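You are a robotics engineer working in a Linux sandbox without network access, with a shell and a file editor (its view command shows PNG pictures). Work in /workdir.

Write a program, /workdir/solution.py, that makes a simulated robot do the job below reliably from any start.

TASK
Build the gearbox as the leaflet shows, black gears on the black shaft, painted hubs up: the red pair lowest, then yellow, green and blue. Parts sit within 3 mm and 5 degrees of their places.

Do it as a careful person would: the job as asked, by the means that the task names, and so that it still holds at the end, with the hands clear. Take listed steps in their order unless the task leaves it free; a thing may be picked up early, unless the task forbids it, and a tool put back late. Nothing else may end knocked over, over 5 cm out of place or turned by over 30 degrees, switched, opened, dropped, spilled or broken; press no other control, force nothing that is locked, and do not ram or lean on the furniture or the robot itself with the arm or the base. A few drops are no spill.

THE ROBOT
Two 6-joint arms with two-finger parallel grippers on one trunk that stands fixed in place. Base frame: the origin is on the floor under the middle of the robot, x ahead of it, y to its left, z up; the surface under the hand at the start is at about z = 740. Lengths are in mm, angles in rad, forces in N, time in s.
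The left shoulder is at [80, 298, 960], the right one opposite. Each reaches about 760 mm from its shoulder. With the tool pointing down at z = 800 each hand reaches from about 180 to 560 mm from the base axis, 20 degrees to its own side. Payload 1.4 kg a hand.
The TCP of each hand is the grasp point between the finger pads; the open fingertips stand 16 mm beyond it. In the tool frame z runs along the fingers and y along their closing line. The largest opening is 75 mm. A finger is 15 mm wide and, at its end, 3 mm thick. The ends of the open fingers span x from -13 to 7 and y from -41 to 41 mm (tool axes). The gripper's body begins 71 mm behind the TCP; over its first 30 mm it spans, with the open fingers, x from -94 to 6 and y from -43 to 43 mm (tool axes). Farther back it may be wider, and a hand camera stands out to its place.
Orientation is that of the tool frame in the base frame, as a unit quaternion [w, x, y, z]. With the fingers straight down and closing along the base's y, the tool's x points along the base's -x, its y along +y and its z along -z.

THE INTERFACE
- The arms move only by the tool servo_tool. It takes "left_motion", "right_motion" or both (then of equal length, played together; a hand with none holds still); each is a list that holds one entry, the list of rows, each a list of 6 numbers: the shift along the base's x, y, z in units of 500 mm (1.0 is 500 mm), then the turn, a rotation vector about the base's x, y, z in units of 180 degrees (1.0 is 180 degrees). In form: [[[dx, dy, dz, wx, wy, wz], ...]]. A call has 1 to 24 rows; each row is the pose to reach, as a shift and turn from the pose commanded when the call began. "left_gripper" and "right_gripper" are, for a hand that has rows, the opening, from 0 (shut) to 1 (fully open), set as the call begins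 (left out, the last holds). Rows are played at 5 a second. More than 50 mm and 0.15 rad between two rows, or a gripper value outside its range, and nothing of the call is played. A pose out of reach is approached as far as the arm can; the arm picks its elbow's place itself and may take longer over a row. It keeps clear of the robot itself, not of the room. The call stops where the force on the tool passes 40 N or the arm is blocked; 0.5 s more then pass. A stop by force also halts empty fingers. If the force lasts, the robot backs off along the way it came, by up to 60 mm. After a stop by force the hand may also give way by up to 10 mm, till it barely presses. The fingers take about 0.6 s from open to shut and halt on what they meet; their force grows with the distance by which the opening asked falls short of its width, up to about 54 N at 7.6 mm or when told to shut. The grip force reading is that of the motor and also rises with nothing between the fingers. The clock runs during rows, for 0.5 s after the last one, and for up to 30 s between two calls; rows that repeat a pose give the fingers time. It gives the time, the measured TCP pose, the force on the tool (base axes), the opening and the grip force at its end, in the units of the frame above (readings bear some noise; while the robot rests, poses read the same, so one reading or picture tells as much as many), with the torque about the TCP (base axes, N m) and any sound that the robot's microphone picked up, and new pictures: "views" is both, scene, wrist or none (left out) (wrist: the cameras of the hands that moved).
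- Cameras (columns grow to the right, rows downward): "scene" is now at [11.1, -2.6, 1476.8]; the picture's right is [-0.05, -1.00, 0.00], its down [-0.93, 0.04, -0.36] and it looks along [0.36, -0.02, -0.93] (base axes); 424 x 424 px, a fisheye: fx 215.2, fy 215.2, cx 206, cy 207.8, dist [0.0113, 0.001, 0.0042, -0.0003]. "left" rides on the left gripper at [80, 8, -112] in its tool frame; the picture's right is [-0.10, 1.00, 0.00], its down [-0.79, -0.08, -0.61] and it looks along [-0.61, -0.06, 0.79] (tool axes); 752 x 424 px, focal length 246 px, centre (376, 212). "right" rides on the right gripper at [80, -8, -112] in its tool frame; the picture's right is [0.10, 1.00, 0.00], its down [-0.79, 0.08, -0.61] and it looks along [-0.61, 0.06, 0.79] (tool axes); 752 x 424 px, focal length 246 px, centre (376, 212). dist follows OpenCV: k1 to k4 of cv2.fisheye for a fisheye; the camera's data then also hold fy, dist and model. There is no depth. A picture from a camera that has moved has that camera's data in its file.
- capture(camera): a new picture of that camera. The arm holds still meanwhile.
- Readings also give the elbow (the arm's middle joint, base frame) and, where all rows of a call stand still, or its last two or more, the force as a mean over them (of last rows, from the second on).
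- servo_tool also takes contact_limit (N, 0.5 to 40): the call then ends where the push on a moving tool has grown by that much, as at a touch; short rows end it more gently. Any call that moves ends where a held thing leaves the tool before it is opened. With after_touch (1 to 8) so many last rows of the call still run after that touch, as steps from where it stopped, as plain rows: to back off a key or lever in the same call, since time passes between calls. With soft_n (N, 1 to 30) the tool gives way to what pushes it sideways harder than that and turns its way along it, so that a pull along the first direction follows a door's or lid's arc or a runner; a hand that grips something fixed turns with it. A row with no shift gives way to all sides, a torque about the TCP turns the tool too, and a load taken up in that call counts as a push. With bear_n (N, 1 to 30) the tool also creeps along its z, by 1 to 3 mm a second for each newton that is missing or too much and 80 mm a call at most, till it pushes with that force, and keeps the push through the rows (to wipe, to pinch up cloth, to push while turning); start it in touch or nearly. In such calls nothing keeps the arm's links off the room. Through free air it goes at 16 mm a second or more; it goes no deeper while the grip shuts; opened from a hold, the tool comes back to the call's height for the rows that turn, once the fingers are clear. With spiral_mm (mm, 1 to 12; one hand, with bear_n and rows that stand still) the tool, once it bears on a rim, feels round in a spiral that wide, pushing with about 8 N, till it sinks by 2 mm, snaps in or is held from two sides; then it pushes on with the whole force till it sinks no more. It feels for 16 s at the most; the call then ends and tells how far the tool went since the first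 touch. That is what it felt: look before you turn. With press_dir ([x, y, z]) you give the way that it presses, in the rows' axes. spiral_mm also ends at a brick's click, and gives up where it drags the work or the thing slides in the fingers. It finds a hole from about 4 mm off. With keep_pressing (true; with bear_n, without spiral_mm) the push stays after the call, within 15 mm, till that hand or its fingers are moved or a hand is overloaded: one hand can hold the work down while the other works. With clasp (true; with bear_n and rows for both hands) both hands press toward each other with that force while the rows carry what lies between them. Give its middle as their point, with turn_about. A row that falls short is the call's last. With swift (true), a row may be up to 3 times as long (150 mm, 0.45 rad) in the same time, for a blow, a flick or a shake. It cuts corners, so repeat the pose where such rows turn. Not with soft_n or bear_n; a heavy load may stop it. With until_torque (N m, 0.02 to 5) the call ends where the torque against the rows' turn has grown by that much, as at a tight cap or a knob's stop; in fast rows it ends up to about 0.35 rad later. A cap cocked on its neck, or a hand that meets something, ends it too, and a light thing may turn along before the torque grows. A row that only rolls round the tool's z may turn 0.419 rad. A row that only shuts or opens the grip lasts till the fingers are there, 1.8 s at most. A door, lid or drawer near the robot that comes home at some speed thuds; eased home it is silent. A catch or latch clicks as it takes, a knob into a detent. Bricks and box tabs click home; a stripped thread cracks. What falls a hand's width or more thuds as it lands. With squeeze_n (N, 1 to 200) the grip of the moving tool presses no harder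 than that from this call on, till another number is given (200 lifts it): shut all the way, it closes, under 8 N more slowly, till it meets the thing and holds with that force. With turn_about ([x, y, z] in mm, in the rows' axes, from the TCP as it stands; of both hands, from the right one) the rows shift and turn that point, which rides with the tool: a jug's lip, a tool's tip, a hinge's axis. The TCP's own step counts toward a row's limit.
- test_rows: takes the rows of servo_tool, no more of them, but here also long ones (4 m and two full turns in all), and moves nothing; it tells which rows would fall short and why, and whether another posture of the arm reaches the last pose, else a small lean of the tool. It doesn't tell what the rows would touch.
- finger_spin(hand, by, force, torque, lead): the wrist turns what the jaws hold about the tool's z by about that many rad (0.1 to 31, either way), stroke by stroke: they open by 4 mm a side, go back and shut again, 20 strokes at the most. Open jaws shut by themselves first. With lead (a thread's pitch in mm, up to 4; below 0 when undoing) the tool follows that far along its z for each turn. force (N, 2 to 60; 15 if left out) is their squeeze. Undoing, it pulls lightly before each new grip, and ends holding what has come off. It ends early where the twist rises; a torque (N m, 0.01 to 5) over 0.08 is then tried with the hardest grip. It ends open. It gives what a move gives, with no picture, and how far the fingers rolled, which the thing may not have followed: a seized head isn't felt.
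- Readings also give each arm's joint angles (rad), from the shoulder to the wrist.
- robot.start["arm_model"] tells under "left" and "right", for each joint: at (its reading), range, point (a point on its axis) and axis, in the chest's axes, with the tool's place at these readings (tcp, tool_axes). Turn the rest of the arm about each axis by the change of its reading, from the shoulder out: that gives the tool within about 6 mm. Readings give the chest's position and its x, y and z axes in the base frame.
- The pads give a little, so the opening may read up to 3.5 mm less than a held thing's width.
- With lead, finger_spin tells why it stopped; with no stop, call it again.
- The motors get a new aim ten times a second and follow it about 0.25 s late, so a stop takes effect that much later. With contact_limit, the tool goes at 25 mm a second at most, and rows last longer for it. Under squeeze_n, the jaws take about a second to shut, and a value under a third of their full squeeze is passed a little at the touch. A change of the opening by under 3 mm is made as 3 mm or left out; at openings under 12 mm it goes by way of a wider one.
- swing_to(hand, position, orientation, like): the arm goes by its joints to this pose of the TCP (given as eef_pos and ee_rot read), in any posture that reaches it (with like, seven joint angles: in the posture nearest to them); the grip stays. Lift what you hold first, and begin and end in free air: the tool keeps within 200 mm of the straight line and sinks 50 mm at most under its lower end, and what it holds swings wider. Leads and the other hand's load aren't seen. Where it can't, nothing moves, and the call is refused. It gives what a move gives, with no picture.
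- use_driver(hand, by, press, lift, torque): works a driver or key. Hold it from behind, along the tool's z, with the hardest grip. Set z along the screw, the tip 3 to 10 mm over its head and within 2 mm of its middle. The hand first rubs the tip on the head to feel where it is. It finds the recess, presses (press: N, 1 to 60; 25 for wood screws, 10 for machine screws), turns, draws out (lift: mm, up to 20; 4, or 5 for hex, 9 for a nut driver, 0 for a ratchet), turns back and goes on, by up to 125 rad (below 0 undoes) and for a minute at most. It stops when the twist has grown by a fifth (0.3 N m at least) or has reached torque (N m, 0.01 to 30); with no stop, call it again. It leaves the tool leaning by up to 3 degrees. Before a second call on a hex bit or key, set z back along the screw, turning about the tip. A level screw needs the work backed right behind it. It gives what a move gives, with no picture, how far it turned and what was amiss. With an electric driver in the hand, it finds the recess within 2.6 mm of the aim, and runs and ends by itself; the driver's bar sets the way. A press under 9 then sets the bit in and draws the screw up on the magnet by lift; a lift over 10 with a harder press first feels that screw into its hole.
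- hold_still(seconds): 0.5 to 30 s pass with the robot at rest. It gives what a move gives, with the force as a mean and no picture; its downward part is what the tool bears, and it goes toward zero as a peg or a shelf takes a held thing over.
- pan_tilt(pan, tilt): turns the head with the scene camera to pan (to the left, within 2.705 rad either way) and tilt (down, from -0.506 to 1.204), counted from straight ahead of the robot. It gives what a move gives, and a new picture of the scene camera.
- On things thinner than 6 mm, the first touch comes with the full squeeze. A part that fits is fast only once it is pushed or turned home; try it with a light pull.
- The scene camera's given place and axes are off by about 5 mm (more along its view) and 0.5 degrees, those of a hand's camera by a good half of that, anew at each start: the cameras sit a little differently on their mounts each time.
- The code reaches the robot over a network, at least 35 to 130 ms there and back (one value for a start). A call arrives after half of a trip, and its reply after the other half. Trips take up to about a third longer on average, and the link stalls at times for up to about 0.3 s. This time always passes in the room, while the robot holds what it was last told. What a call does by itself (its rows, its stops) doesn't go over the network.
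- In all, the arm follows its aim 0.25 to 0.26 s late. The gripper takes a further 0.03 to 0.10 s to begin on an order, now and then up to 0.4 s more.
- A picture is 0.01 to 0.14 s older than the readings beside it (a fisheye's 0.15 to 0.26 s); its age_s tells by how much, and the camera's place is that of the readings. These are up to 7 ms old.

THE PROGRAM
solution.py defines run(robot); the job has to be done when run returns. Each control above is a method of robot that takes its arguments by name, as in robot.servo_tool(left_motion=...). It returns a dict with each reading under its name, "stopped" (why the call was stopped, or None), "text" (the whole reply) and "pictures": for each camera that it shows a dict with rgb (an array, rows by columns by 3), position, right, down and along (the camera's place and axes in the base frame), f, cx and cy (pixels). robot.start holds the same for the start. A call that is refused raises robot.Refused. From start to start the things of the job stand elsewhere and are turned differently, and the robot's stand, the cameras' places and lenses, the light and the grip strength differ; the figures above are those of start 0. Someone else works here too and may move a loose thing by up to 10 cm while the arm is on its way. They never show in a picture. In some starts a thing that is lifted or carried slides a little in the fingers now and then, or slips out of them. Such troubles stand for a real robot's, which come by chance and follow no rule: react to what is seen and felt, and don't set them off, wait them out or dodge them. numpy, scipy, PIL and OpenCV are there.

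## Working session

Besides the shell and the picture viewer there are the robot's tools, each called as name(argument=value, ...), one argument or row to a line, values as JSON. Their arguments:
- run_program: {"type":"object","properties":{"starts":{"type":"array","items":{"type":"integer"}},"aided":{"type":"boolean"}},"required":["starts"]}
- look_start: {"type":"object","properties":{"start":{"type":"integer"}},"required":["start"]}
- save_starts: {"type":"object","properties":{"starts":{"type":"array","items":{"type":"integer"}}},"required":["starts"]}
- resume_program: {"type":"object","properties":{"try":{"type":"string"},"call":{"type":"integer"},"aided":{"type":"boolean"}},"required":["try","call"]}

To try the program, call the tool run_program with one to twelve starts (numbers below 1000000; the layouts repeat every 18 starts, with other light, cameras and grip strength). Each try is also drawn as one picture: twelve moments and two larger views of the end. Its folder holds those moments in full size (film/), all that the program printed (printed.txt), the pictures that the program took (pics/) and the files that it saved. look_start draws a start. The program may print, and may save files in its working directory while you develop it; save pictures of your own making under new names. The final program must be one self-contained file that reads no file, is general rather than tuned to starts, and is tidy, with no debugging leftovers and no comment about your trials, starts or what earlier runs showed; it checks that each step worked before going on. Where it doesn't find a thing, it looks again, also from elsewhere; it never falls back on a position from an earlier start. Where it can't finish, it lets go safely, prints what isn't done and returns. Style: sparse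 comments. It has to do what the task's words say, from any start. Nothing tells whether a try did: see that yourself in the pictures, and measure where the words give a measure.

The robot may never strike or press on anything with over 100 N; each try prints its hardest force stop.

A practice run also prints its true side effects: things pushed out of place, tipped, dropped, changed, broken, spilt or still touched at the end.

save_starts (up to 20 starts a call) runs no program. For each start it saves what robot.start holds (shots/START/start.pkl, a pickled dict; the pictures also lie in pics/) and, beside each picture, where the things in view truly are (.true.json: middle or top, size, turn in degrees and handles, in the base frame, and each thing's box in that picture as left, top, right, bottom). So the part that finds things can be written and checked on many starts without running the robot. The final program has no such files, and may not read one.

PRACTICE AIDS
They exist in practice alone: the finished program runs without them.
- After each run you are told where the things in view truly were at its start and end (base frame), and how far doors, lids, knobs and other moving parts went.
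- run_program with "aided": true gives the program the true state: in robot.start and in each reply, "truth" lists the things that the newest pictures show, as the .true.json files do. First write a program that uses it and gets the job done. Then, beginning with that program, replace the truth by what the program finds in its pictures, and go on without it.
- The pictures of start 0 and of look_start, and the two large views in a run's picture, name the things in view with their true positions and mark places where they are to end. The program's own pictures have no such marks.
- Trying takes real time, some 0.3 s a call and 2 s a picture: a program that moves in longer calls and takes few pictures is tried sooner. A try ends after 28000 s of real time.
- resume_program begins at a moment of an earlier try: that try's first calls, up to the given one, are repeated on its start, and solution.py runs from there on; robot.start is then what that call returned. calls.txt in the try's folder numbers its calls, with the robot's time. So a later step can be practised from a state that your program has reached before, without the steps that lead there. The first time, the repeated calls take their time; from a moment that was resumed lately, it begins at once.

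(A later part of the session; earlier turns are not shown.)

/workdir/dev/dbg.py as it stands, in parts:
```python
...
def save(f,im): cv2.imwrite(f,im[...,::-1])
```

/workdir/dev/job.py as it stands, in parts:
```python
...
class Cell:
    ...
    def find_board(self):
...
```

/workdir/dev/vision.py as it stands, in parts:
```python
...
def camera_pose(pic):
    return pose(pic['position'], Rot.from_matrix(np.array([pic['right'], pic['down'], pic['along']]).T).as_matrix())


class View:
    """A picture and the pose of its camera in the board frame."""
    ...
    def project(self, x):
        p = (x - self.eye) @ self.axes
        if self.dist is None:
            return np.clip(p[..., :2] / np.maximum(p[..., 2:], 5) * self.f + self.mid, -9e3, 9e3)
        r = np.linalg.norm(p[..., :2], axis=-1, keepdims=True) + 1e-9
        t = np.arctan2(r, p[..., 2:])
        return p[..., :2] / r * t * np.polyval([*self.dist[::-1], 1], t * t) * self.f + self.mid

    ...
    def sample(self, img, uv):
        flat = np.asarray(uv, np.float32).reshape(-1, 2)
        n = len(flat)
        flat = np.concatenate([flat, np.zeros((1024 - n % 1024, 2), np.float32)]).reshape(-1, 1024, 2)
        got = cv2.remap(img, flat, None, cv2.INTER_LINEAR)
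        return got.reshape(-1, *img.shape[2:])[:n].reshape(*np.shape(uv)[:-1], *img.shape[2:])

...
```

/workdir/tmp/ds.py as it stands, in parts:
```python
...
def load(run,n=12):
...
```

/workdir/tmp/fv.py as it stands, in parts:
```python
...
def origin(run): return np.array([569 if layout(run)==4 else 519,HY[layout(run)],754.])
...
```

```bash
cd /workdir && ls runs/039_start61005/ runs/039_start61005/pics && cat runs/039_start61005/printed.txt && grep -n "def find_board" -A 110 dev/vision.py
```

```text
runs/039_start61005/:
calls.txt
film
film.png
pics
printed.txt
solution.py

runs/039_start61005/pics:
000_left.json
000_left.png
000_right.json
000_right.png
000_scene.json
000_scene.png
003_scene.json
003_scene.png
004_scene.json
004_scene.png
005_scene.json
005_scene.png
008_scene.json
008_scene.png
009_scene.json
009_scene.png
010_scene.json
010_scene.png
013_scene.json
013_scene.png
014_scene.json
014_scene.png
015_scene.json
015_scene.png
Setback: the board is not in sight
Setback: the board is not in sight
Setback: the board is not in sight
Not fitted (the board is not in sight): ball bearing, ball bearing, black shaft, silver shaft, black gear with the red hub, silver gear with the red hub, black gear with the yellow hub, silver gear with the yellow hub, black gear with the green hub, silver gear with the green hub, black gear with the blue hub, silver gear with the blue hub, thrust washer, thrust washer, shift drum, dowel pin, dowel pin, end plate
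312:def find_board(pic):
313-    """The board's pose in the base frame from a picture of the head camera, and the match's quality."""
314-    view = View(pic, camera_pose(pic))
315-    cell, z = 3.0, 754.0
316-    xs, ys = np.arange(100, 1000, cell), np.arange(-850, 850, cell)
317-    top = view.sample(view.img, view.project(np.stack(np.broadcast_arrays(xs[:, None], ys, z), -1)))
318-    red, green, blue = np.moveaxis(top / (top.sum(-1, keepdims=True) + 30), -1, 0)
319-    warm, cold = np.tanh((red - green) * 25), np.clip((blue - red) * 15, 0, 1)
320-    gx, gy = np.meshgrid(np.arange(-70, 71) * cell, np.arange(-160, 161) * cell, indexing='ij')
321-    best = (-1, None, 0)
322-    for turn in np.radians(np.arange(-20, 21, 2.0)):
323-        x, y = gx * np.cos(turn) + gy * np.sin(turn), gy * np.cos(turn) - gx * np.sin(turn)
324-        depth = np.minimum(np.minimum(x - BOARD[0], BOARD[1] - x), BOARD[2] - abs(y))
325-        inner = np.minimum(np.minimum(x - BASE[0], BASE[1] - x), BASE[2] - abs(y))
326-        border, plate = np.sign(depth) * (abs(depth) < 24), 1.0 * (inner > 0) * (np.hypot(x, y) > 90)
327-        score = sum(cv2.matchTemplate(np.float32(m), np.float32(k / abs(k).sum()), cv2.TM_CCORR) for m, k in ((warm, border), (cold, plate)))
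328-        i, j = np.unravel_index(score.argmax(), score.shape)
329-        best = max(best, (score[i, j], np.array([xs[i + 70], ys[j + 160], z]), turn), key=lambda b: b[0])
330-    return pose(best[1], about(UP, best[2])), best[0]
```

```bash
cd /workdir && python3 -c "
from PIL import Image
ims=[Image.open(f'runs/039_start61005/pics/{n}_scene.png').convert('RGB') for n in ('000','003','004','005')]
W=Image.new('RGB',(424*4,424))
for i,m in enumerate(ims): W.paste(m,(424*i,0))
W.save('tmp/a.png')
"; sed -n 295,311p dev/vision.py; grep -n "find_board" -B 22 -A 40 dev/job.py
```

```text
        return [(view, e, usable)]

    best = (None, None, -1.0)
    for spread in (cov, cov + np.diag(np.r_[4, 4, 4, [0.02] * 3] ** 2)):
        state(np.zeros(6))
        blur = view.f * np.sqrt(np.trace(spread[3:, 3:]) + np.trace(spread[:3, :3]) / 200 ** 2)
        if blur > 12:
            swing_onto_board(view, e[usable() & e[:, 3].any(1)], min(blur / view.f, 0.132))
        reaches = [r for r in (10, 8, 6, 5, 4) if r < 2 * blur] + [3, 2, 1.5]
        found = fit_edges(state, np.r_[0, 0, 0, logrot(view.axes @ axes.T)], np.linalg.inv(spread), reaches)
        best = found if found[2] > best[2] + 0.06 else best
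        if best[2] > 0.72:
            break
    state(best[0])
    return best


129-        else:
130-            self.swing(arm, above, rest=0)
131-            must(arm.line(arm.within_reach(hand), **options))
132-
133-    def view_pose(self, arm, point, turn, distance):
134-        """A hand pose, clear of everything, from which the camera sees this point."""
135-        to = carry(arm.board, np.array([point], float))[0] - [60, 300 * arm.side, 0]
136-        turns = inverse(arm.board)[:3, :3] @ tool_rot(np.arctan2(to[1], to[0]) + turn, np.radians(np.arange(-10, 60, 5)))
137-        hands = pose(point - turns @ (distance * SIGHT + arm.mount[:3, 3]), turns)
138-        return self.aloft(arm, hands[np.argmax(np.minimum(arm.room(hands), 0.13))])
139-
140-    def look_at(self, arm, point, turn):
141-        self.swing(arm, self.view_pose(arm, point, turn, 280), views='wrist', opening=FULL_OPENING)
142-        return self.look(arm)
143-
144-    def look_around(self, point):
145-        arm = self.arms[int(carry(self.arms[0].board, point[None])[0, 1] < 0)]
146-        return [self.look_at(arm, point + LEFT * arm.side * y, -0.003 * arm.side * y) for y in (-90, 10, 110)]
147-
148-    def survey(self, arm, shift=0):
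149-        return [self.look_at(arm, [x + shift, arm.side * (y + shift), 0], arm.side * turn * (-1 if shift else 1)) for x, y, turn in LOOKOUTS]
150-
151:    def find_board(self):
152-        for arm in self.arms:
153-            must(arm.follow(np.linspace(arm.q, PARKED, 10)[1:], opening=FULL_OPENING, rest=0))
154-        for pan in (0.0, 0.3, -0.3):
155:            board, quality = find_board(self.robot.pan_tilt(pan=pan, tilt=1.0)['pictures']['scene'])
156-            if quality > 0.5:
157-                for arm in self.arms:
158-                    arm.board = board
159-                return
160-        raise Failed('the board is not in sight')
161-
162-    def calibrate(self, arm):
163-        shots, views = [], []
164-        for turn, distance in ((0.3 * arm.side, 330), (-0.4 * arm.side, 300)):
165-            self.swing(arm, self.view_pose(arm, [0, 0, 20], turn, distance), views='wrist')
166-            shots.append(arm.reply)
167-        arm.fit_mount([(reply['pictures'][arm.name], reply[arm.name + '_gripper_width']) for reply in shots])
168-        for reply in shots:
169-            arm.read(reply)
170-            views.append(self.look(arm))
171-        return views
172-
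173-
174-class Job(Cell):
175-    def __init__(self, robot):
176-        super().__init__(robot)
177-        self.steps, self.decoys = leaflet_steps(), []
178-        self.random, self.mishaps, self.trouble = np.random.default_rng(0), 0, None
179-
180-    def missing(self):
181-        kinds = [step.kind for step in self.steps]
182-        for part in self.parts:
183-            kinds.remove(part.kind)
184-        return kinds
185-
186-    def allowed(self, x):
187-        ok = (x[..., 0] > ZONE[0]) & (x[..., 0] < ZONE[1]) & (np.abs(x[..., 1]) < ZONE[2])
188-        for spot in self.decoys:
189-            ok &= np.linalg.norm(x[..., :2] - spot[:2], axis=-1) > 8
190-        return ok
191-
192-    def take_stock(self):
193:        self.find_board()
194-        views = [view for arm in self.arms[::-1] for view in self.calibrate(arm) + self.survey(arm)]
195-        self.leaflet = Finder(views, fixture_hulls()).leaflet()
196-        self.find_missing(views, 0.1)
197-
198-    def find_missing(self, views, least):
199-        for kind, home in HOLDERS:
200-            if kind in self.missing() and all(np.linalg.norm(part.at[:3, 3] - home[:3, 3]) > 10 for part in self.parts):
201-                self.parts += self.finder(views).in_holder(kind, home, max(least - 0.15, 0))
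202-        self.parts += self.finder(views).find(self.missing(), self.allowed, least)
203-
204-    def review(self, views, least):
205-        """Drops the loose parts that new views no longer show, and finds those that are missing."""
206-        for part in [part for part in self.parts if not part.fitted]:
207-            finder = self.finder(views, part)
208-            if finder.score(part.kind, part.at[None])[1][0] > 0.8 and finder.polish(part.kind, part.at, part.vague)[0] < 0:
209-                log('gone', part.kind.name, part.centre)  # DBG
210-                self.parts.remove(part)
211-        self.find_missing(views, least)
212-
213-    def seek(self, kind, near=None, floor=0.0):
214-        """Looks for a missing part: first where it was last, then everywhere, then everywhere from other sides."""
215-        views = [] if near is None else self.look_around(near * [1, 1, 0])
216-        for least, shift in ((0.3, None), (0.18, 0), (0.08, 35)):
217-            if shift is not None:
218-                views = views[-8:] + [view for arm in self.arms for view in self.survey(arm, shift)]
219-            if views:
220-                self.review(views, max(least, floor))
221-            if kind not in self.missing():
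222-                return True
223-        return False
224-
225-    def study(self, part):
226-        """Finds a loose part anew in views of its own, all round the place where it was thought to be."""
227-        kind, centre = part.kind, part.centre
228-        finder = self.finder(self.look_around(centre), part)
229-        merit, share, at = finder.polish(kind, part.at, part.vague)
230-        log('   believed', merit, share, Part(kind, at).centre, Part(kind, at).tilt)  # DBG
231-        if kind is PLATE or part.tilt > 5 or (merit < 0.7 and (share < 0.6 or merit < 0.2)):
232-            other = finder.search(kind, lambda x: self.allowed(x) & (np.linalg.norm(x[..., :2] - centre[:2], axis=-1) < 125), centre[:2])
233-            log('   search', other[0], Part(kind, other[1]).centre, Part(kind, other[1]).tilt, *STATE['families'])  # DBG
```

View /workdir/tmp/a.png

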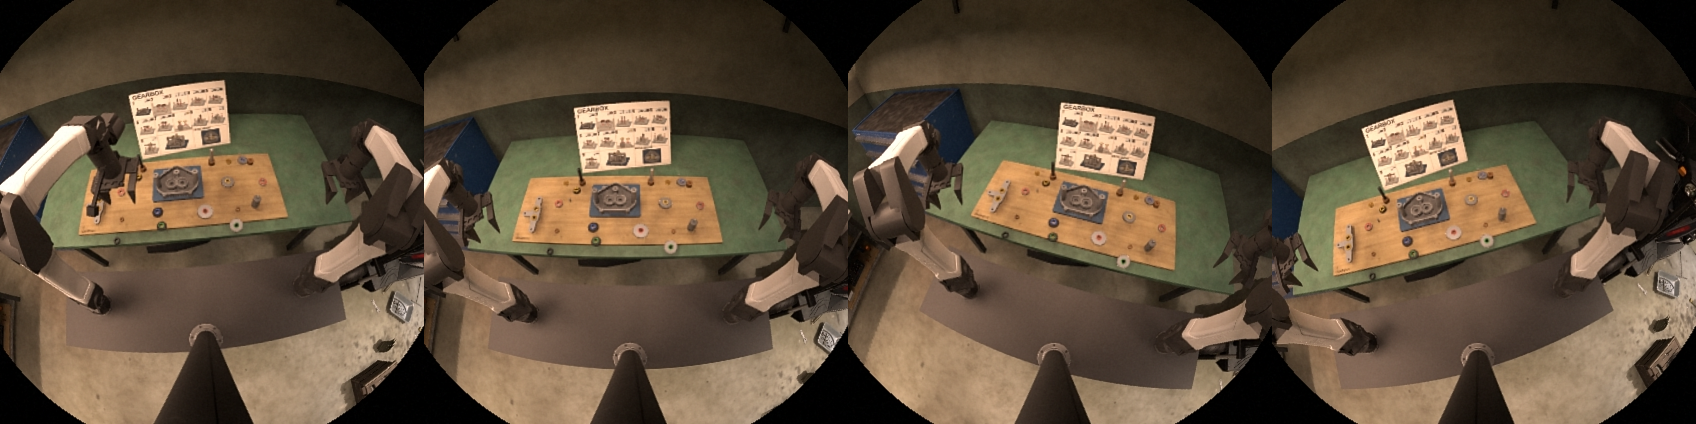

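```bash
cd /workdir && cat tmp/fv.py && ls shots | wc -l && ls shots | tr '\n' ' ' && sed -n 1,80p dev/vision.py
```

```text
# views of a run of the single file, from its pictures alone
from ds import *
import json,re
HY=[60,-90,10,60,10,-40,60,-40,60,-40,-140,-40,-90,-90,10,10,-40,60]
def layout(run): return int(run.split('start')[1])%18
def origin(run): return np.array([569 if layout(run)==4 else 519,HY[layout(run)],754.])
MOUNT={}
def mount(side):
    if side not in MOUNT:
        s=pickle.load(open(sorted(glob.glob('/workdir/shots/*/start.pkl'))[0],'rb')); MOUNT[side]=inverse(read_pose(s,side))@camera_pose(s['pictures'][side])
    return MOUNT[side]
def pics(run): return sorted((f for f in glob.glob(f'/workdir/runs/{run}/pics/*.png') if 'scene' not in f and '/000_' not in f),key=lambda f:int(os.path.basename(f).split('_')[0]))
def load_view(run,f,width=75,solids=None,like=None):
    j=json.load(open(f[:-3]+'json')); j['rgb']=cv2.imread(f)[...,::-1]; side=f.split('_')[-1][:-4]
    v=View(j,mount(side)); v.blind=v.outline(hand_hulls(width),5); g=shifted(camera_pose(j),-origin(run)); v.place(g if like is None else like)
    v.surprise,_,v.share=locate_camera(v,doubt(10,4) if like is None else doubt(1,.2),solids or fixture_solids()); v.n=int(os.path.basename(f).split('_')[0]); v.side=side
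    v.hand=pose(v.eye,v.axes)@inverse(mount(side))
    return v
def survey(run):
    c=f'/workdir/tmp/cache/{run}.pkl'; os.makedirs('/workdir/tmp/cache',exist_ok=True); F=pics(run)[:12]
    P=pickle.load(open(c,'rb')) if os.path.exists(c) else [None]*12
    V=[load_view(run,f,like=p) for f,p in zip(F,P)]
    pickle.dump([pose(v.eye,v.axes) for v in V],open(c,'wb')); return V
if __name__=='__main__':
    import time; t=time.time(); V=survey(sys.argv[1]); print([round(v.share,2) for v in V],time.time()-t)
    job=Job.__new__(Job); job.parts=[]; job.steps=leaflet_steps(); job.decoys=[]; job.leaflet=Finder(V,fixture_hulls()).leaflet(); job.find_missing(V,.1); print(time.time()-t)
18
0 1 10 11 12 13 14 15 16 17 2 3 4 5 6 7 8 9 import cv2
import numpy as np
from kin import *

# The board frame: origin on the board midway between the bearing seats, x away from the robot, z up.
TABLE = -14.0
BOARD = (-180.0, 150.0, 420.0)
BASE = (-66.0, 93.0, 102.0, 9.2)
SEAT_Y, SEAT_FLOOR, SEAT_TOP = 21.0, 23.5, 30.0
PILLAR_Y, PILLAR_TOP = 74.0, 89.8
BOSS_X, BOSS_TOP = 49.8, 34.2
RIM_TOP = 33.4
RIM = [(-51.5, 0), (-51.5, 40), (-48, 54), (-36, 72), (-20, 82), (0, 86), (20, 82), (37, 70), (55, 47), (72, 24), (81, 8)]
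HOLDER_X, HOLDER_Y, HOLDER_TOP, PEG_Y, RAILS_Y = 105.0, 150.0, 21.0, 225.0, (321.0, 352.0)

LIGHT = np.array([1, 1, 1]) / 3
BLUE = np.array([-0.6, 0, 0.6])
RED = np.array([0.7, -0.7, 0])
YELLOW = np.array([0.35, 0.35, -0.7])
GREEN = np.array([-0.5, 1, -0.5])
BRASS = np.array([0.28, 0.28, -0.77])
ANY = np.zeros(3)


def across(axis):
    """Two unit vectors at right angles to the axis and to each other."""
    a = unit(np.cross([0, 1, 0] if abs(axis[1]) < 0.8 else [1, 0, 0], axis))
    return a, np.cross(axis, a)


def edges(x, tangent, outward, tint):
    """Edge samples: place, tangent, outward direction, and the colour that is stronger on the inner side."""
    return np.stack(np.broadcast_arrays(x, tangent, outward, tint), 1).astype(float)


def segment(a, b, outward, tint, n):
    a, b = np.array(a, float), np.array(b, float)
    return edges(a + (b - a) * np.linspace(0, 1, n)[:, None], unit(b - a), outward, tint)


def circle(centre, radius, tint, n=32, axis=UP):
    a, b = across(axis)
    t = np.arange(n)[:, None] * 2 * np.pi / n
    out = a * np.cos(t) + b * np.sin(t)
    return edges(centre + radius * out, np.cross(axis, out), out, tint)


def flanks(foot, axis, radius, low, high, eye, tint, n):
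    """The two outlines of a cylinder as seen from the eye."""
    to = eye - foot
    to = to - axis * (to @ axis)
    c = min(radius / np.linalg.norm(to), 0.9)
    outs = [unit(to) * c + s * np.cross(axis, unit(to)) * np.sqrt(1 - c * c) for s in (1, -1)]
    return np.concatenate([segment(foot + radius * o + low * axis, foot + radius * o + high * axis, o, tint, n) for o in outs])


def hidden(x, eye, solids):
    """Which points lie behind one of the cylinders (foot, axis, radius, height)."""
    out = np.zeros(len(x), bool)
    ray = eye - x
    length = np.linalg.norm(ray, axis=1)
    ray = ray / length[:, None]
    for foot, axis, radius, height in solids:
        d = x - foot
        dz, rz = d @ axis, ray @ axis + 1e-9
        a, b, c = 1 - rz * rz + 1e-9, np.sum(d * ray, 1) - dz * rz, np.sum(d * d, 1) - dz * dz - radius ** 2
        root = np.sqrt(np.maximum(b * b - a * c, 0))
        t0, t1 = -dz / rz, (height - dz) / rz
        near = np.maximum(np.maximum((-b - root) / a, np.minimum(t0, t1)), 1.0)
        out |= np.minimum(np.minimum((-b + root) / a, np.maximum(t0, t1)), length) > near + 0.3
    return out


def finger_edges(width):
    lines = [([-7.0, -0.24, 13], [-37.6, 1.1, -22], [-1, -1, 0], 14), ([6.1, 2.6, 14], [6.5, 5.4, -3], [0, 1, 0], 8),
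             ([6.5, 5.5, -8], [7.3, 16.7, -38], [0, 1, 0], 12)]
    one = np.concatenate([segment(a, b, out, -LIGHT, n) for a, b, out, n in lines])
    one[:, 0, 1] += width / 2
    other = one.copy()
    other[:, :3, 1] *= -1
```

```bash
cd /workdir && cat dev/detect.py
```

```text
import cv2
import numpy as np
from kin import *
from vision import *
from parts import *
from harness import STATE  # DBG

# Ranges of warmth, hue and log brightness, in a picture balanced on the wooden board.
COLOURS = [('steel', (-0.1, 0.41), (-0.08, 0.08), (-1.2, 9)), ('steel', (0.04, 0.24), (-0.155, 0), (-0.9, -0.25)),
           ('black', (-0.2, 0.38), (-0.1, 0.12), (-9, -0.5)), ('black', (-0.3, 0.66), (-0.14, 0.3), (-9, -1.15)),
           ('black', (-9, 9), (-9, 9), (-9, -1.65)),
           ('red', (0.1, 9), (0.14, 9), (-0.85, 9)), ('yellow', (0.3, 9), (-9, -0.05), (-0.2, 9)),
           ('yellow', (0.6, 9), (-9, -0.07), (-0.9, 9)),
           ('green', (-0.3, 0.25), (-9, -0.3), (-0.85, 9)), ('blue', (-9, -0.1), (0, 9), (-0.7, 9)),
           ('brass', (0.6, 9), (-0.18, -0.035), (-0.8, 0.5))]
ZONE = (-225.0, 185.0, 490.0)


def in_pieces(function, rows):
    """Applies a function to many rows with little memory."""
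    return np.concatenate([function(rows[k:k + 300]) for k in range(0, len(rows), 300)])


def ground_level(x):
    level = np.full(x.shape[:-1], TABLE)
    for near, far, half, top in ((*BOARD, 0), BASE):
        level[(x[..., 0] > near) & (x[..., 0] < far) & (np.abs(x[..., 1]) < half)] = top
    return level


def evidence(view):
    """For each pixel and stuff, from -1 to 1, how surely it shows that stuff."""
    if view.maps is None:
        board = np.stack(np.meshgrid(np.arange(-175, 146, 8.0), np.arange(-415, 416, 8.0), 0.0), -1).reshape(-1, 3)
        wood = view.sample(view.img, view.project(board[view.shows(board) & (ground_level(board) == 0)]))
        wood = wood[wood[:, 0] > 1.25 * wood[:, 2]]
        c = view.img / np.float32(np.median(wood, 0) / [1.2, 1, 0.68] if len(wood) > 20 else 130)
        light = c.mean(-1) + np.float32(0.04)
        traits = [c @ np.float32([0.9, 0, -0.9]) / light, c @ np.float32([0.66, -1.11, 0.45]) / light, np.log(light)]
        depth = dict.fromkeys(STUFFS, -9.0)
        for name, *ranges in COLOURS:
            inside = [np.minimum(t - low, high - t) / soft for t, (low, high), soft in zip(traits, ranges, (0.035, 0.025, 0.15))]
            depth[name] = np.maximum(depth[name], np.min(inside, 0))
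        for name in PAINTS:
            depth[name] = cv2.dilate(np.float32(depth[name]), np.ones((3, 1)))
        # A gear's back has no paint near it; that of a black one may shine grey.
        unpainted = -np.max([depth[name] for name in PAINTS], 0)
        depth['bare steel'] = np.minimum(depth['steel'], unpainted)
        depth['bare black'] = np.minimum(np.maximum(depth['black'], np.minimum(depth['steel'], 0.45)), unpainted)
        view.maps = np.stack([np.tanh(depth[name]) for name in STUFFS], -1).astype(np.float16)
    return view.maps


def solid_hull(foot, axis, radius, height):
    return np.concatenate([circle(foot + z * axis, radius, ANY, 12, axis)[:, 0] for z in (0, height)])


def part_hulls(part):
    return [solid_hull(*solid) for solid in part.solids(-2.5)]


def leaflet_hull(foot):
    return carry(foot, np.array([[x, y, z] for x, z in ((-3, 0), (150, 265), (190, 0)) for y in (-216, 216)], float))


def fixture_hulls():
    corners = np.array([[BASE[0], -BASE[2], 0], [BASE[0], BASE[2], 0], [BASE[1], BASE[2], 0], [BASE[1], -BASE[2], 0]])
    sides = [np.r_[solid_hull(a, UP, 2, BASE[3]), solid_hull(b, UP, 2, BASE[3])] for a, b in zip(corners, np.roll(corners, 1, 0))]
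    return [housing_hull(), *sides, *[solid_hull(*solid) for solid in fixture_solids() if solid[3] > 15]]


def resting(kind, x):
    """Poses of a part lowered onto the ground, from rows of x, y, heading and tilt."""
    turn = about(UP, x[:, 2]) @ about(LEFT, x[:, 3])
    m = pose(x[:, :2] @ np.eye(3)[:2] - turn @ kind.middle, turn)
    points = carry(m, np.r_[kind.skin[:, :3], Part(kind, None).outline()])
    m[:, 2, 3] += (ground_level(points) - points[..., 2]).max(1)
    return m


def tipped(kind, x):
    """Rows of x, y, heading and tilt, with the flat discs among them tipped over any edge that they overhang."""
    x, lean = x.copy(), np.radians(np.arange(70, 3, -1.0))
    flat = np.abs(np.sin(x[:, 3])) < 1e-6
    for near, far, half, step in ((*BOARD, -TABLE), BASE):
        out = x[:, :2] - np.clip(x[:, :2], [near, -half], [far, half])
        beyond = np.linalg.norm(out, axis=1)
        overhang = (step / np.sin(lean) - kind.radius) * np.cos(lean) + 5 * np.sin(lean)
        tilt = np.interp(beyond, overhang, lean)
        rows = flat & (beyond > 0) & (beyond < kind.radius * np.cos(tilt) + 1)
        x[rows, 2], x[rows, 3] = np.arctan2(out[rows, 1], out[rows, 0]), x[rows, 3] + tilt[rows]
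    return x


class Finder:
    """Scores poses of parts by the colours in some views; pixels of things already known do not count."""

    def __init__(self, views, hulls, solids=()):
        self.views, self.open, self.solids = views, [view.blind == 0 for view in views], list(solids)
        self.random = np.random.default_rng(0)
        for view, free in zip(views, self.open):
            table = np.array([[x, y, TABLE] for x in np.linspace(-222, 400, 30) for y in np.linspace(-560, 560, 50)])
            free &= view.outline([table[(table - view.eye) @ view.axes[:, 2] > 20]]) > 0
        self.explain(hulls)

    def explain(self, hulls):
        for view, free in zip(self.views, self.open):
            free &= view.outline(hulls, 1) == 0

    def probe(self, k, x, stuff):
        """The evidence at points x in the k-th view, and how much a square millimetre counts there."""
        view = self.views[k]
        u, v = np.moveaxis(np.rint(view.project(x)).astype(int), -1, 0)
        rows, columns = self.open[k].shape
        inside = (u >= 0) & (u < columns) & (v >= 0) & (v < rows)
        low = x[..., 2] < 0
        inside[low] &= ground_level(x[low] + (view.eye - x[low]) * x[low, 2:] / (x[low, 2:] - view.eye[2])) < 0
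        u, v = u * inside, v * inside
        nearness = np.minimum(260 ** 2 / np.sum((x - view.eye) ** 2, -1), 1.3)
        return evidence(view)[v, u, stuff], nearness * (inside & self.open[k][v, u])

    def top_view(self, x, stuff):
        found, weight = np.array([self.probe(k, x, STUFFS.index(stuff)) for k in range(len(self.views))]).swapaxes(0, 1)
        return np.sum((found + 1) * weight, 0) / (2 * weight.sum(0) + 0.5)

    def leaflet(self):
        """The pose of the foot of the leaflet, which leans back behind the board."""
        paper = self.top_view(np.stack(np.meshgrid(np.arange(100, 340, 2.0), np.arange(-500, 500, 2.0), TABLE, indexing='ij'), -1)[:, :, 0], 'steel')
        along = np.linspace(-205, 205, 24)
        marks = np.array([[x, y, 0, sign] for x, sign in ((3, 1), (-3, -1), (-8, -0.5)) for y in along]
                         + [[x, s * y, 0, sign] for s in (1, -1) for y, sign in ((206, 1), (216, -1)) for x in (3, 7)])
        x, y, turn = np.meshgrid(np.arange(165, 270, 2.0), np.arange(-200, 200, 4.0), np.radians(np.arange(-18, 19)))
        feet = pose(np.c_[x.ravel(), y.ravel(), np.full(x.size, TABLE)], about(UP, turn.ravel()))

        def match(feet):
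            cells = np.clip(np.rint((carry(feet, marks[:, :3])[..., :2] - [100, -500]) / 2).astype(int), 0, np.array(paper.shape) - 1)
            return paper[cells[..., 0], cells[..., 1]] @ marks[:, 3]

        return feet[np.argmax(in_pieces(match, feet))]

    def score(self, kind, poses):
        """How well parts at these poses match, from -1 to 1, and how many full views' worth of them is seen."""
        samples, n = np.r_[kind.skin, kind.halo], len(kind.skin)
        x, normals = carry(poses, samples[:, :3]), samples[:, 3:6] @ np.swapaxes(poses[:, :3, :3], 1, 2)
        total, seen = np.zeros((2, len(poses)))
        for k, view in enumerate(self.views):
            rows = view.inside(poses[:, :3, 3], -40)
            if rows.any():
                found, weight = self.probe(k, x[rows], samples[:, 6].astype(int))
                facing = np.sum(unit(view.eye - x[rows]) * normals[rows], -1)
                body = weight[:, :n] * np.maximum(facing[:, :n], 0) * kind.skin[:, 7] / (0.25 * kind.skin[:, 7].sum())
                beside = weight[:, n:] * np.maximum(0.5 - np.abs(facing[:, n:]), 0)
                spill = np.sum(np.maximum(found[:, n:], 0) * beside, 1) / (beside.sum(1) + 0.1)
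                total[rows] += np.sum(found[:, :n] * body, 1) - 0.7 * spill * body.sum(1)
                seen[rows] += body.sum(1)
        return total / (seen + 0.15 + 0.05 * len(self.views)), seen

    def taken(self, x):
        """Which places lie within a thing already known."""
        discs = np.array([[*(foot + axis * h / 2)[:2], r] for foot, axis, r, h in self.solids]).reshape(-1, 3)
        return np.any(np.linalg.norm(x[:, None, :2] - discs[:, :2], axis=-1) < discs[:, 2] + 3, 1)

    def seeds(self, kind, allowed):
        """The places where the kind's stuffs show most."""
        cell = 2.5
        grid = np.stack(np.meshgrid(np.arange(ZONE[0], ZONE[1], cell), np.arange(-ZONE[2], ZONE[2], cell), [0.0], indexing='ij'), -1)[:, :, 0]
        grid[..., 2], ok, out = ground_level(grid), allowed(grid), []
        body = [(kind.stuff, z) for z in ((kind.radius, 0.7 * kind.height) if kind.long else (min(kind.height, 8),))]
        for stuff, z in body + [(STUFFS[int(s)], 11) for s in np.unique(kind.skin[:, 6]) if STUFFS[int(s)] not in (kind.stuff, 'bare steel')]:
            heat = np.zeros(ok.shape)
            heat[ok] = self.top_view(grid[ok] + UP * z, stuff)
            heat = cv2.GaussianBlur(heat, (0, 0), min(0.5 * kind.radius, 7) / cell)
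            peaks = np.argwhere((heat == cv2.dilate(heat, np.ones((9, 9)))) & (heat > 0.06))
            out += [grid[i, j, :2] for i, j in sorted(peaks, key=lambda p: -heat[tuple(p)])[:5]]
        return np.array(out).reshape(-1, 2)

    def polish(self, kind, at, vague=2.5):
        """Fits a pose to the edges. Returns a merit from colours and edges, the share of edges found, and the pose."""
        part = Part(kind, at)
        views = sorted([view for view in self.views if view.shows(part.centre[None])[0] or len(self.views) < 3],
                       key=lambda view: np.linalg.norm(view.eye - part.centre))[:4]
        spread = doubt([vague, vague, 0.5], [0.3, 0.3, vague]) if part.level else doubt([vague, vague, 0.7], [2, 2, 4])
        share = fit_part(part, views, spread, self.solids, (7, 5, 3, 2, 1.5) if vague > 1 else (3, 2, 1.5))
        if share < 0.4:
            part.at = at
        quality = self.score(kind, part.at[None])[0][0]
        credit = 0.4 if kind.paint and part.tilt > 90 else 0.8
        return quality + credit * max(share - 0.4, 0), share, part.at if kind is PLATE else aligned(part.at, at)

    def drum_ends(self, at):
        """This pose of the drum or the reverse, whichever fits better: its ends differ only in the length of their pins."""
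        pivot = DRUM.middle[2] if abs(at[2, 2]) > 0.99 else np.mean(DRUM.sections[2][:2])
        fits = [self.polish(DRUM, m, 1.5)[1:] for m in (at, at @ pose(2 * pivot * UP, about(AHEAD, np.pi)))]
        log('   ends', *[x for share, m in fits for x in (share, clarity(Part(DRUM, m), self.views, self.solids))], at[:3, 2])  # DBG
        return max(fits, key=lambda fit: fit[0] + clarity(Part(DRUM, fit[1]), self.views, self.solids))[1]

    def search(self, kind, allowed, hint=()):
        """The best resting pose of a part of this kind, and its merit."""
        seeds = np.r_[self.seeds(kind, allowed), np.reshape(hint, (-1, 2))]
        if not len(seeds):
            return -1.0, None
        count, reach = 50 if kind.radius < 40 else 400, 0.15 * max(kind.height, 2 * kind.radius)

        def poses(x):
            return resting(kind, x if kind.long or kind is PLATE else tipped(kind, x))

        def slanting(x):
            return np.abs(np.sin(2 * x[:, 3])) > 1e-6

        def rarity(x):
            return 0.1 * slanting(x) + 0.15 * (kind is DOWEL) * (x[:, 4] > 1) + 2 * (self.taken(x) | ~allowed(x))

        x = np.array([[*seed, 0, tilt, tilt] for seed in seeds for tilt in np.radians(kind.tilts)])
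        for keep, scale in zip((4, 3, 2, 2, 1, 1, 1, 1), (1, 0.7, 0.5, 0.35, 0.25, 0.15, 0.1, 0.06)):
            spread = [reach, reach, 4 if scale == 1 else 0.7, 0, 0] + np.outer(slanting(x), [0, 0, 0, 0.3, 0])
            steps = self.random.normal(size=(len(x), count // 2 if len(x) > 20 else count, 5)) * scale * spread[:, None]
            steps[:, 0] = 0
            tries = (x[:, None] + steps).reshape(-1, 5)
            merits = in_pieces(lambda x: self.score(kind, poses(x))[0] - rarity(x), tries).reshape(len(x), -1)
            x, merit = tries.reshape(steps.shape)[np.arange(len(x)), merits.argmax(1)], merits.max(1)
            order = np.argsort(-merit)
            order = order[merit[order] > merit.max() - 0.35 - scale]
            x = np.concatenate([x[order][x[order, 4] == tilt][:keep] for tilt in np.unique(x[:, 4])])
        found = [self.polish(kind, at) for at in poses(x)]
        STATE['families'] = ['%d:%.2f/%.2f' % (np.degrees(r[4]), f[0], f[1]) for r, f in zip(x, found)]  # DBG
        merit, upright = np.array([f[0] for f in found]) - rarity(x), np.array([f[2][2, 2] for f in found])
        best = np.argmax(merit - 0.05 * (upright < 0.5) - 0.15 * (upright < -0.5) * (kind.paint is not None))
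        return merit[best], found[best][2]

    def in_holder(self, kind, home, least):
        """The part, if it shows in its holder: seated, or askew as after a fall."""
        sides = about(UP, np.radians(np.arange(0, 360, 15)))
        askew = np.concatenate([pose(off * sides[:, 0], rotvec(lean * np.cross(UP, sides[:, 0]))) for off, lean in ((3, 0), (5, 0.7))])
        askew = home @ pose(kind.middle) @ askew @ pose(-kind.middle)
        seated = self.polish(kind, home, 0.4)[0]
        merit, _, at = self.polish(kind, askew[self.score(kind, askew)[0].argmax()])
        log('   holder', kind.name, seated, merit, at[:3, 3] - home[:3, 3], Part(kind, at).tilt)  # DBG
        if merit > max(seated, least) + 0.25:
            return [Part(kind, at)]
        return [Part(kind, home, 0.4)] if seated > least else []

    def find(self, kinds, allowed, least):
        """A part for each of these kinds that shows well enough, the surest first."""
        def candidate(kind):
            merit, at = self.search(kind, allowed)
            return merit, at, kind, None if at is None else self.score(kind, at[None])[0][0]

        def precedence(kind):
            """Large parts come first; the silver twin waits, as glare makes the black one look like steel."""
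            return 0.1 * np.log(kind.skin[:, 7].sum()) - 0.28 * (kind in TWINS and kind.stuff == 'steel')

        out, best = [], [candidate(kind) for kind in kinds]
        while best:
            best.sort(key=lambda b: b[0] + precedence(b[2]))
            merit, at, kind, quality = best.pop()
            if merit > least and abs(self.score(kind, at[None])[0][0] - quality) > 0.05:
                best.append(candidate(kind))
            elif merit > least:
                out.append(Part(kind, at))
                out[-1].doubted = merit < 0.4 or out[-1].tilt > 2
                out[-1].merit = merit; log('found', kind.name, merit, out[-1].centre, out[-1].tilt)  # DBG
                self.explain(part_hulls(out[-1]))
                self.solids += out[-1].solids()
        return out
```

```bash
cd /workdir/tmp && cat ds.py && cat > fb.py <<'E'
from fv import *
import collections
seen={}
for d in sorted(glob.glob('/workdir/runs/*_start*')):
    f=d+'/pics/003_scene.png'
    if os.path.exists(f): seen[int(d.split('start')[1].split('_')[0])]=f
print(len(seen))
rows=[]
for s,f in seen.items():
    j=json.load(open(f[:-3]+'json')); j['rgb']=cv2.imread(f)[...,::-1]
    m,q=find_board(j); o=origin('start%d'%s)
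    view=View(j,camera_pose(j))
    def col(x,y,z=0):
        g=np.stack(np.meshgrid(x,y,z),-1).reshape(-1,3)+o; return np.median(view.sample(view.img,view.project(g)),0)
    wood=col(np.arange(-170,140,10.),np.r_[np.arange(-400,-120,10.),np.arange(120,400,10.)])
    table=col(np.arange(-170,140,10.),np.r_[np.arange(-470,-430,10.),np.arange(430,470,10.)],-14)
    plate=col([-58,85.],[-94,94.],9)
    rows.append((q,s,m[:3,3]-o,wood,table,plate))
rows.sort(key=lambda r:r[0])
for r in rows[:14]+rows[-8:]: print('%.2f'%r[0],r[1],*[np.round(a).astype(int) for a in r[2:]])
print(np.abs([r[2] for r in rows]).max(0))
E
python3 fb.py
```

```text
import sys,os,pickle,glob; sys.path.insert(0,'/workdir/dev'); os.environ['OFFLINE']='1'
from harness import *
from job import *
import cv2
KINDS={s.kind.name:s.kind for s in leaflet_steps()}
def load(run,n=12):
    V=pickle.load(open(f'/workdir/runs/{run}/views.pkl','rb'))[:n]
    for v in V:
        v.img=v.img.astype(np.float32); v.maps=None
        if v.share<.7: locate_camera(v,doubt(1,.2),fixture_solids())
    L=pickle.load(open(f'/workdir/runs/{run}/log.pkl','rb'))[:18]; T={}
    for _,_,r in L:
        for t in r.get('truth') or []: T[(t['name'],tuple(np.round(np.array(t['centre'])/15)))]=t
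    o=np.array([t['centre'] for t in T.values() if t['name']=='main shaft'][0])-[105,150,50]; out=[]
    for t in T.values():
        k=KINDS.get(NAMES.get(t['name'],t['name']))
        if k is None: continue
        c=np.array(t['centre'])-o; tilt=[v for kk,v in t.items() if 'tilt' in kk or 'tip' in kk]; tilt=tilt[0] if tilt else 0
        f=c.copy(); f[2]=t['foot_top_z'][0]-754
        p=Part(k,pose(f) if k is not PLATE else pose(f-[0,21,0],about(UP,np.pi/2))); p.ttilt=tilt; p.true=c+[0,0,.5]; out.append(p)
    return V,out
RUNS=sorted(os.path.basename(d) for d in glob.glob('/workdir/runs/016_*'))+['015_start0']
def crop(v,x,half=45,size=150):
    uv=v.project(np.array([x],float))[0]; r=half*v.f/((x-v.eye)@v.axes[:,2]); s=size/2/r
    M=np.array([[-s,0,size/2+s*uv[0]],[0,-s,size/2+s*uv[1]]]); return cv2.warpAffine(v.img.astype(np.uint8),M,(size,size),flags=cv2.INTER_CUBIC)
def sheet(ims,cols,f='/workdir/tmp/a.png'):
    ims=list(ims)
    while len(ims)%cols: ims.append(ims[0]*0)
    cv2.imwrite(f,np.vstack([np.hstack(ims[i:i+cols]) for i in range(0,len(ims),cols)])[...,::-1])
def views_of(run): return pickle.load(open(f'/workdir/runs/{run}/views.pkl','rb'))
import functools
@functools.lru_cache(None)
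def log_of(run): return pickle.load(open(f'/workdir/runs/{run}/log.pkl','rb'))
@functools.lru_cache(None)
def picmap(run):
    L=log_of(run); off=L[1][2].get('call',1)-1
    calls=[k+off for k,(n,kw,r) in enumerate(L) if kw.get('views')=='wrist']
    F=sorted((f for f in glob.glob(f'/workdir/runs/{run}/pics/*.png') if 'scene' not in f and '/000_' not in f),key=lambda f:int(os.path.basename(f).split('_')[0]))
    return dict(zip(calls[::-1],F[::-1])) if off else dict(zip(calls,F))
def full(run,v,call=None):
    v=copy.copy(v); v.img=cv2.imread(picmap(run)[call or v.call])[...,::-1].astype(np.float32); v.maps=None
    v.blind=np.zeros(v.img.shape[:2],np.uint8); v.blind=v.outline(carry(v.hand,hand_hulls(v.width)),2); return v
def view_at(run,call): return full(run,[v for v in views_of(run) if v.call==call][-1])
def bright(im,g=.7): return (255*(np.clip(im,0,255)/255)**g).astype(np.uint8)
62
0.34 61005 [ 4 -1  0] [196 139  86] [112 115  79] [94 87 86]
0.74 88888 [11 10  0] [182 142  98] [103 118  90] [140 116  89]
0.76 108 [22 14  0] [177 138  94] [ 97 112  85] [147 123  96]
0.85 35790 [-2  5  0] [190 151  97] [106 124  89] [101 102  94]
0.93 34 [16  0  0] [186 150 102] [109 124  94] [94 92 88]
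0.96 66 [ 1 -1  0] [183 143 100] [ 94 107  84] [95 91 94]
1.00 48122 [10  8  0] [183 153 105] [101 126  97] [91 98 98]
1.02 987654 [16 -1  0] [172 142 100] [ 94 109  86] [97 89 89]
1.02 606060 [-2  2  0] [169 133  93] [ 92 106  83] [86 87 90]
1.03 143 [1 5 0] [170 136  92] [ 96 115  87] [84 86 84]
1.03 60 [-2  2  0] [153 122  82] [85 99 77] [78 77 77]
1.04 0 [1 2 0] [175 142 100] [ 94 113  89] [87 93 97]
1.04 30 [7 5 0] [172 137  93] [ 87 103  79] [102 100  98]
1.05 87 [1 4 0] [196 159 112] [112 133 101] [103 107 105]
1.33 88 [7 9 0] [164 140 101] [ 91 113  91] [101 106 105]
1.33 99 [13  9  0] [179 155 114] [ 98 126 104] [132 133 113]
1.35 31 [-8 -7  0] [179 152 111] [100 117  95] [136 130 117]
1.37 62 [-5 -1  0] [189 161 121] [106 131 109] [112 116 125]
1.42 64 [ -5 -14   0] [176 152 114] [ 92 113  95] [138 127 117]
1.42 26 [  7 -13   0] [176 153 118] [106 130 110] [124 123 122]
1.43 118 [-2 -5  0] [176 151 116] [ 90 113  96] [ 94 103 115]
1.46 52 [ 4 -3  0] [155 144 110] [ 95 127 105] [ 71  92 110]
[22. 17.  0.]
```

save_starts(
  starts=[61005,5001,5002,5003,5004,5005,5006,5007,5008,5009,5010,5011,5012,5013,5014,5015,5016,5017,5018,5019],
)

```text
shots/61005: start.pkl, pics/000_scene.true.json, pics/000_right.true.json, pics/000_left.true.json
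shots/5001: start.pkl, pics/000_scene.true.json, pics/000_right.true.json, pics/000_left.true.json
shots/5002: start.pkl, pics/000_scene.true.json, pics/000_right.true.json, pics/000_left.true.json
shots/5003: start.pkl, pics/000_scene.true.json, pics/000_right.true.json, pics/000_left.true.json
shots/5004: start.pkl, pics/000_scene.true.json, pics/000_right.true.json, pics/000_left.true.json
shots/5005: start.pkl, pics/000_scene.true.json, pics/000_right.true.json, pics/000_left.true.json
shots/5006: start.pkl, pics/000_scene.true.json, pics/000_right.true.json, pics/000_left.true.json
shots/5007: start.pkl, pics/000_scene.true.json, pics/000_right.true.json, pics/000_left.true.json
shots/5008: start.pkl, pics/000_scene.true.json, pics/000_right.true.json, pics/000_left.true.json
shots/5009: start.pkl, pics/000_scene.true.json, pics/000_right.true.json, pics/000_left.true.json
shots/5010: start.pkl, pics/000_scene.true.json, pics/000_right.true.json, pics/000_left.true.json
shots/5011: start.pkl, pics/000_scene.true.json, pics/000_right.true.json, pics/000_left.true.json
shots/5012: start.pkl, pics/000_scene.true.json, pics/000_right.true.json, pics/000_left.true.json
shots/5013: start.pkl, pics/000_scene.true.json, pics/000_right.true.json, pics/000_left.true.json
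shots/5014: start.pkl, pics/000_scene.true.json, pics/000_right.true.json, pics/000_left.true.json
shots/5015: start.pkl, pics/000_scene.true.json, pics/000_right.true.json, pics/000_left.true.json
shots/5016: start.pkl, pics/000_scene.true.json, pics/000_right.true.json, pics/000_left.true.json
shots/5017: start.pkl, pics/000_scene.true.json, pics/000_right.true.json, pics/000_left.true.json
shots/5018: start.pkl, pics/000_scene.true.json, pics/000_right.true.json, pics/000_left.true.json
shots/5019: start.pkl, pics/000_scene.true.json, pics/000_right.true.json, pics/000_left.true.json
```

save_starts(
  starts=[5020,5021,5022,5023,5024,5025,5026,5027,5028,5029,5030,5031,5032,5033,5034,5035,5036,5037,5038,5039],
)

```text
shots/5020: start.pkl, pics/000_scene.true.json, pics/000_right.true.json, pics/000_left.true.json
shots/5021: start.pkl, pics/000_scene.true.json, pics/000_right.true.json, pics/000_left.true.json
shots/5022: start.pkl, pics/000_scene.true.json, pics/000_right.true.json, pics/000_left.true.json
shots/5023: start.pkl, pics/000_scene.true.json, pics/000_right.true.json, pics/000_left.true.json
shots/5024: start.pkl, pics/000_scene.true.json, pics/000_right.true.json, pics/000_left.true.json
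shots/5025: start.pkl, pics/000_scene.true.json, pics/000_right.true.json, pics/000_left.true.json
shots/5026: start.pkl, pics/000_scene.true.json, pics/000_right.true.json, pics/000_left.true.json
shots/5027: start.pkl, pics/000_scene.true.json, pics/000_right.true.json, pics/000_left.true.json
shots/5028: start.pkl, pics/000_scene.true.json, pics/000_right.true.json, pics/000_left.true.json
shots/5029: start.pkl, pics/000_scene.true.json, pics/000_right.true.json, pics/000_left.true.json
shots/5030: start.pkl, pics/000_scene.true.json, pics/000_right.true.json, pics/000_left.true.json
shots/5031: start.pkl, pics/000_scene.true.json, pics/000_right.true.json, pics/000_left.true.json
shots/5032: start.pkl, pics/000_scene.true.json, pics/000_right.true.json, pics/000_left.true.json
shots/5033: start.pkl, pics/000_scene.true.json, pics/000_right.true.json, pics/000_left.true.json
shots/5034: start.pkl, pics/000_scene.true.json, pics/000_right.true.json, pics/000_left.true.json
shots/5035: start.pkl, pics/000_scene.true.json, pics/000_right.true.json, pics/000_left.true.json
shots/5036: start.pkl, pics/000_scene.true.json, pics/000_right.true.json, pics/000_left.true.json
shots/5037: start.pkl, pics/000_scene.true.json, pics/000_right.true.json, pics/000_left.true.json
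shots/5038: start.pkl, pics/000_scene.true.json, pics/000_right.true.json, pics/000_left.true.json
shots/5039: start.pkl, pics/000_scene.true.json, pics/000_right.true.json, pics/000_left.true.json
```

save_starts(
  starts=[5040,5041,5042,5043,5044,5045,5046,5047,5048,5049,5050,5051,5052,5053,5054,5055,5056,5057,5058,5059],
)

```text
shots/5040: start.pkl, pics/000_scene.true.json, pics/000_right.true.json, pics/000_left.true.json
shots/5041: start.pkl, pics/000_scene.true.json, pics/000_right.true.json, pics/000_left.true.json
shots/5042: start.pkl, pics/000_scene.true.json, pics/000_right.true.json, pics/000_left.true.json
shots/5043: start.pkl, pics/000_scene.true.json, pics/000_right.true.json, pics/000_left.true.json
shots/5044: start.pkl, pics/000_scene.true.json, pics/000_right.true.json, pics/000_left.true.json
shots/5045: start.pkl, pics/000_scene.true.json, pics/000_right.true.json, pics/000_left.true.json
shots/5046: start.pkl, pics/000_scene.true.json, pics/000_right.true.json, pics/000_left.true.json
shots/5047: start.pkl, pics/000_scene.true.json, pics/000_right.true.json, pics/000_left.true.json
shots/5048: start.pkl, pics/000_scene.true.json, pics/000_right.true.json, pics/000_left.true.json
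shots/5049: start.pkl, pics/000_scene.true.json, pics/000_right.true.json, pics/000_left.true.json
shots/5050: start.pkl, pics/000_scene.true.json, pics/000_right.true.json, pics/000_left.true.json
shots/5051: start.pkl, pics/000_scene.true.json, pics/000_right.true.json, pics/000_left.true.json
shots/5052: start.pkl, pics/000_scene.true.json, pics/000_right.true.json, pics/000_left.true.json
shots/5053: start.pkl, pics/000_scene.true.json, pics/000_right.true.json, pics/000_left.true.json
shots/5054: start.pkl, pics/000_scene.true.json, pics/000_right.true.json, pics/000_left.true.json
shots/5055: start.pkl, pics/000_scene.true.json, pics/000_right.true.json, pics/000_left.true.json
shots/5056: start.pkl, pics/000_scene.true.json, pics/000_right.true.json, pics/000_left.true.json
shots/5057: start.pkl, pics/000_scene.true.json, pics/000_right.true.json, pics/000_left.true.json
shots/5058: start.pkl, pics/000_scene.true.json, pics/000_right.true.json, pics/000_left.true.json
shots/5059: start.pkl, pics/000_scene.true.json, pics/000_right.true.json, pics/000_left.true.json
```

save_starts(
  starts=[5060,5061,5062,5063,5064,5065,5066,5067,5068,5069,5070,5071,5072,5073,5074,5075,5076,5077,5078,5079],
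)

```text
shots/5060: start.pkl, pics/000_scene.true.json, pics/000_right.true.json, pics/000_left.true.json
shots/5061: start.pkl, pics/000_scene.true.json, pics/000_right.true.json, pics/000_left.true.json
shots/5062: start.pkl, pics/000_scene.true.json, pics/000_right.true.json, pics/000_left.true.json
shots/5063: start.pkl, pics/000_scene.true.json, pics/000_right.true.json, pics/000_left.true.json
shots/5064: start.pkl, pics/000_scene.true.json, pics/000_right.true.json, pics/000_left.true.json
shots/5065: start.pkl, pics/000_scene.true.json, pics/000_right.true.json, pics/000_left.true.json
shots/5066: start.pkl, pics/000_scene.true.json, pics/000_right.true.json, pics/000_left.true.json
shots/5067: start.pkl, pics/000_scene.true.json, pics/000_right.true.json, pics/000_left.true.json
shots/5068: start.pkl, pics/000_scene.true.json, pics/000_right.true.json, pics/000_left.true.json
shots/5069: start.pkl, pics/000_scene.true.json, pics/000_right.true.json, pics/000_left.true.json
shots/5070: start.pkl, pics/000_scene.true.json, pics/000_right.true.json, pics/000_left.true.json
shots/5071: start.pkl, pics/000_scene.true.json, pics/000_right.true.json, pics/000_left.true.json
shots/5072: start.pkl, pics/000_scene.true.json, pics/000_right.true.json, pics/000_left.true.json
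shots/5073: start.pkl, pics/000_scene.true.json, pics/000_right.true.json, pics/000_left.true.json
shots/5074: start.pkl, pics/000_scene.true.json, pics/000_right.true.json, pics/000_left.true.json
shots/5075: start.pkl, pics/000_scene.true.json, pics/000_right.true.json, pics/000_left.true.json
shots/5076: start.pkl, pics/000_scene.true.json, pics/000_right.true.json, pics/000_left.true.json
shots/5077: start.pkl, pics/000_scene.true.json, pics/000_right.true.json, pics/000_left.true.json
shots/5078: start.pkl, pics/000_scene.true.json, pics/000_right.true.json, pics/000_left.true.json
shots/5079: start.pkl, pics/000_scene.true.json, pics/000_right.true.json, pics/000_left.true.json
```

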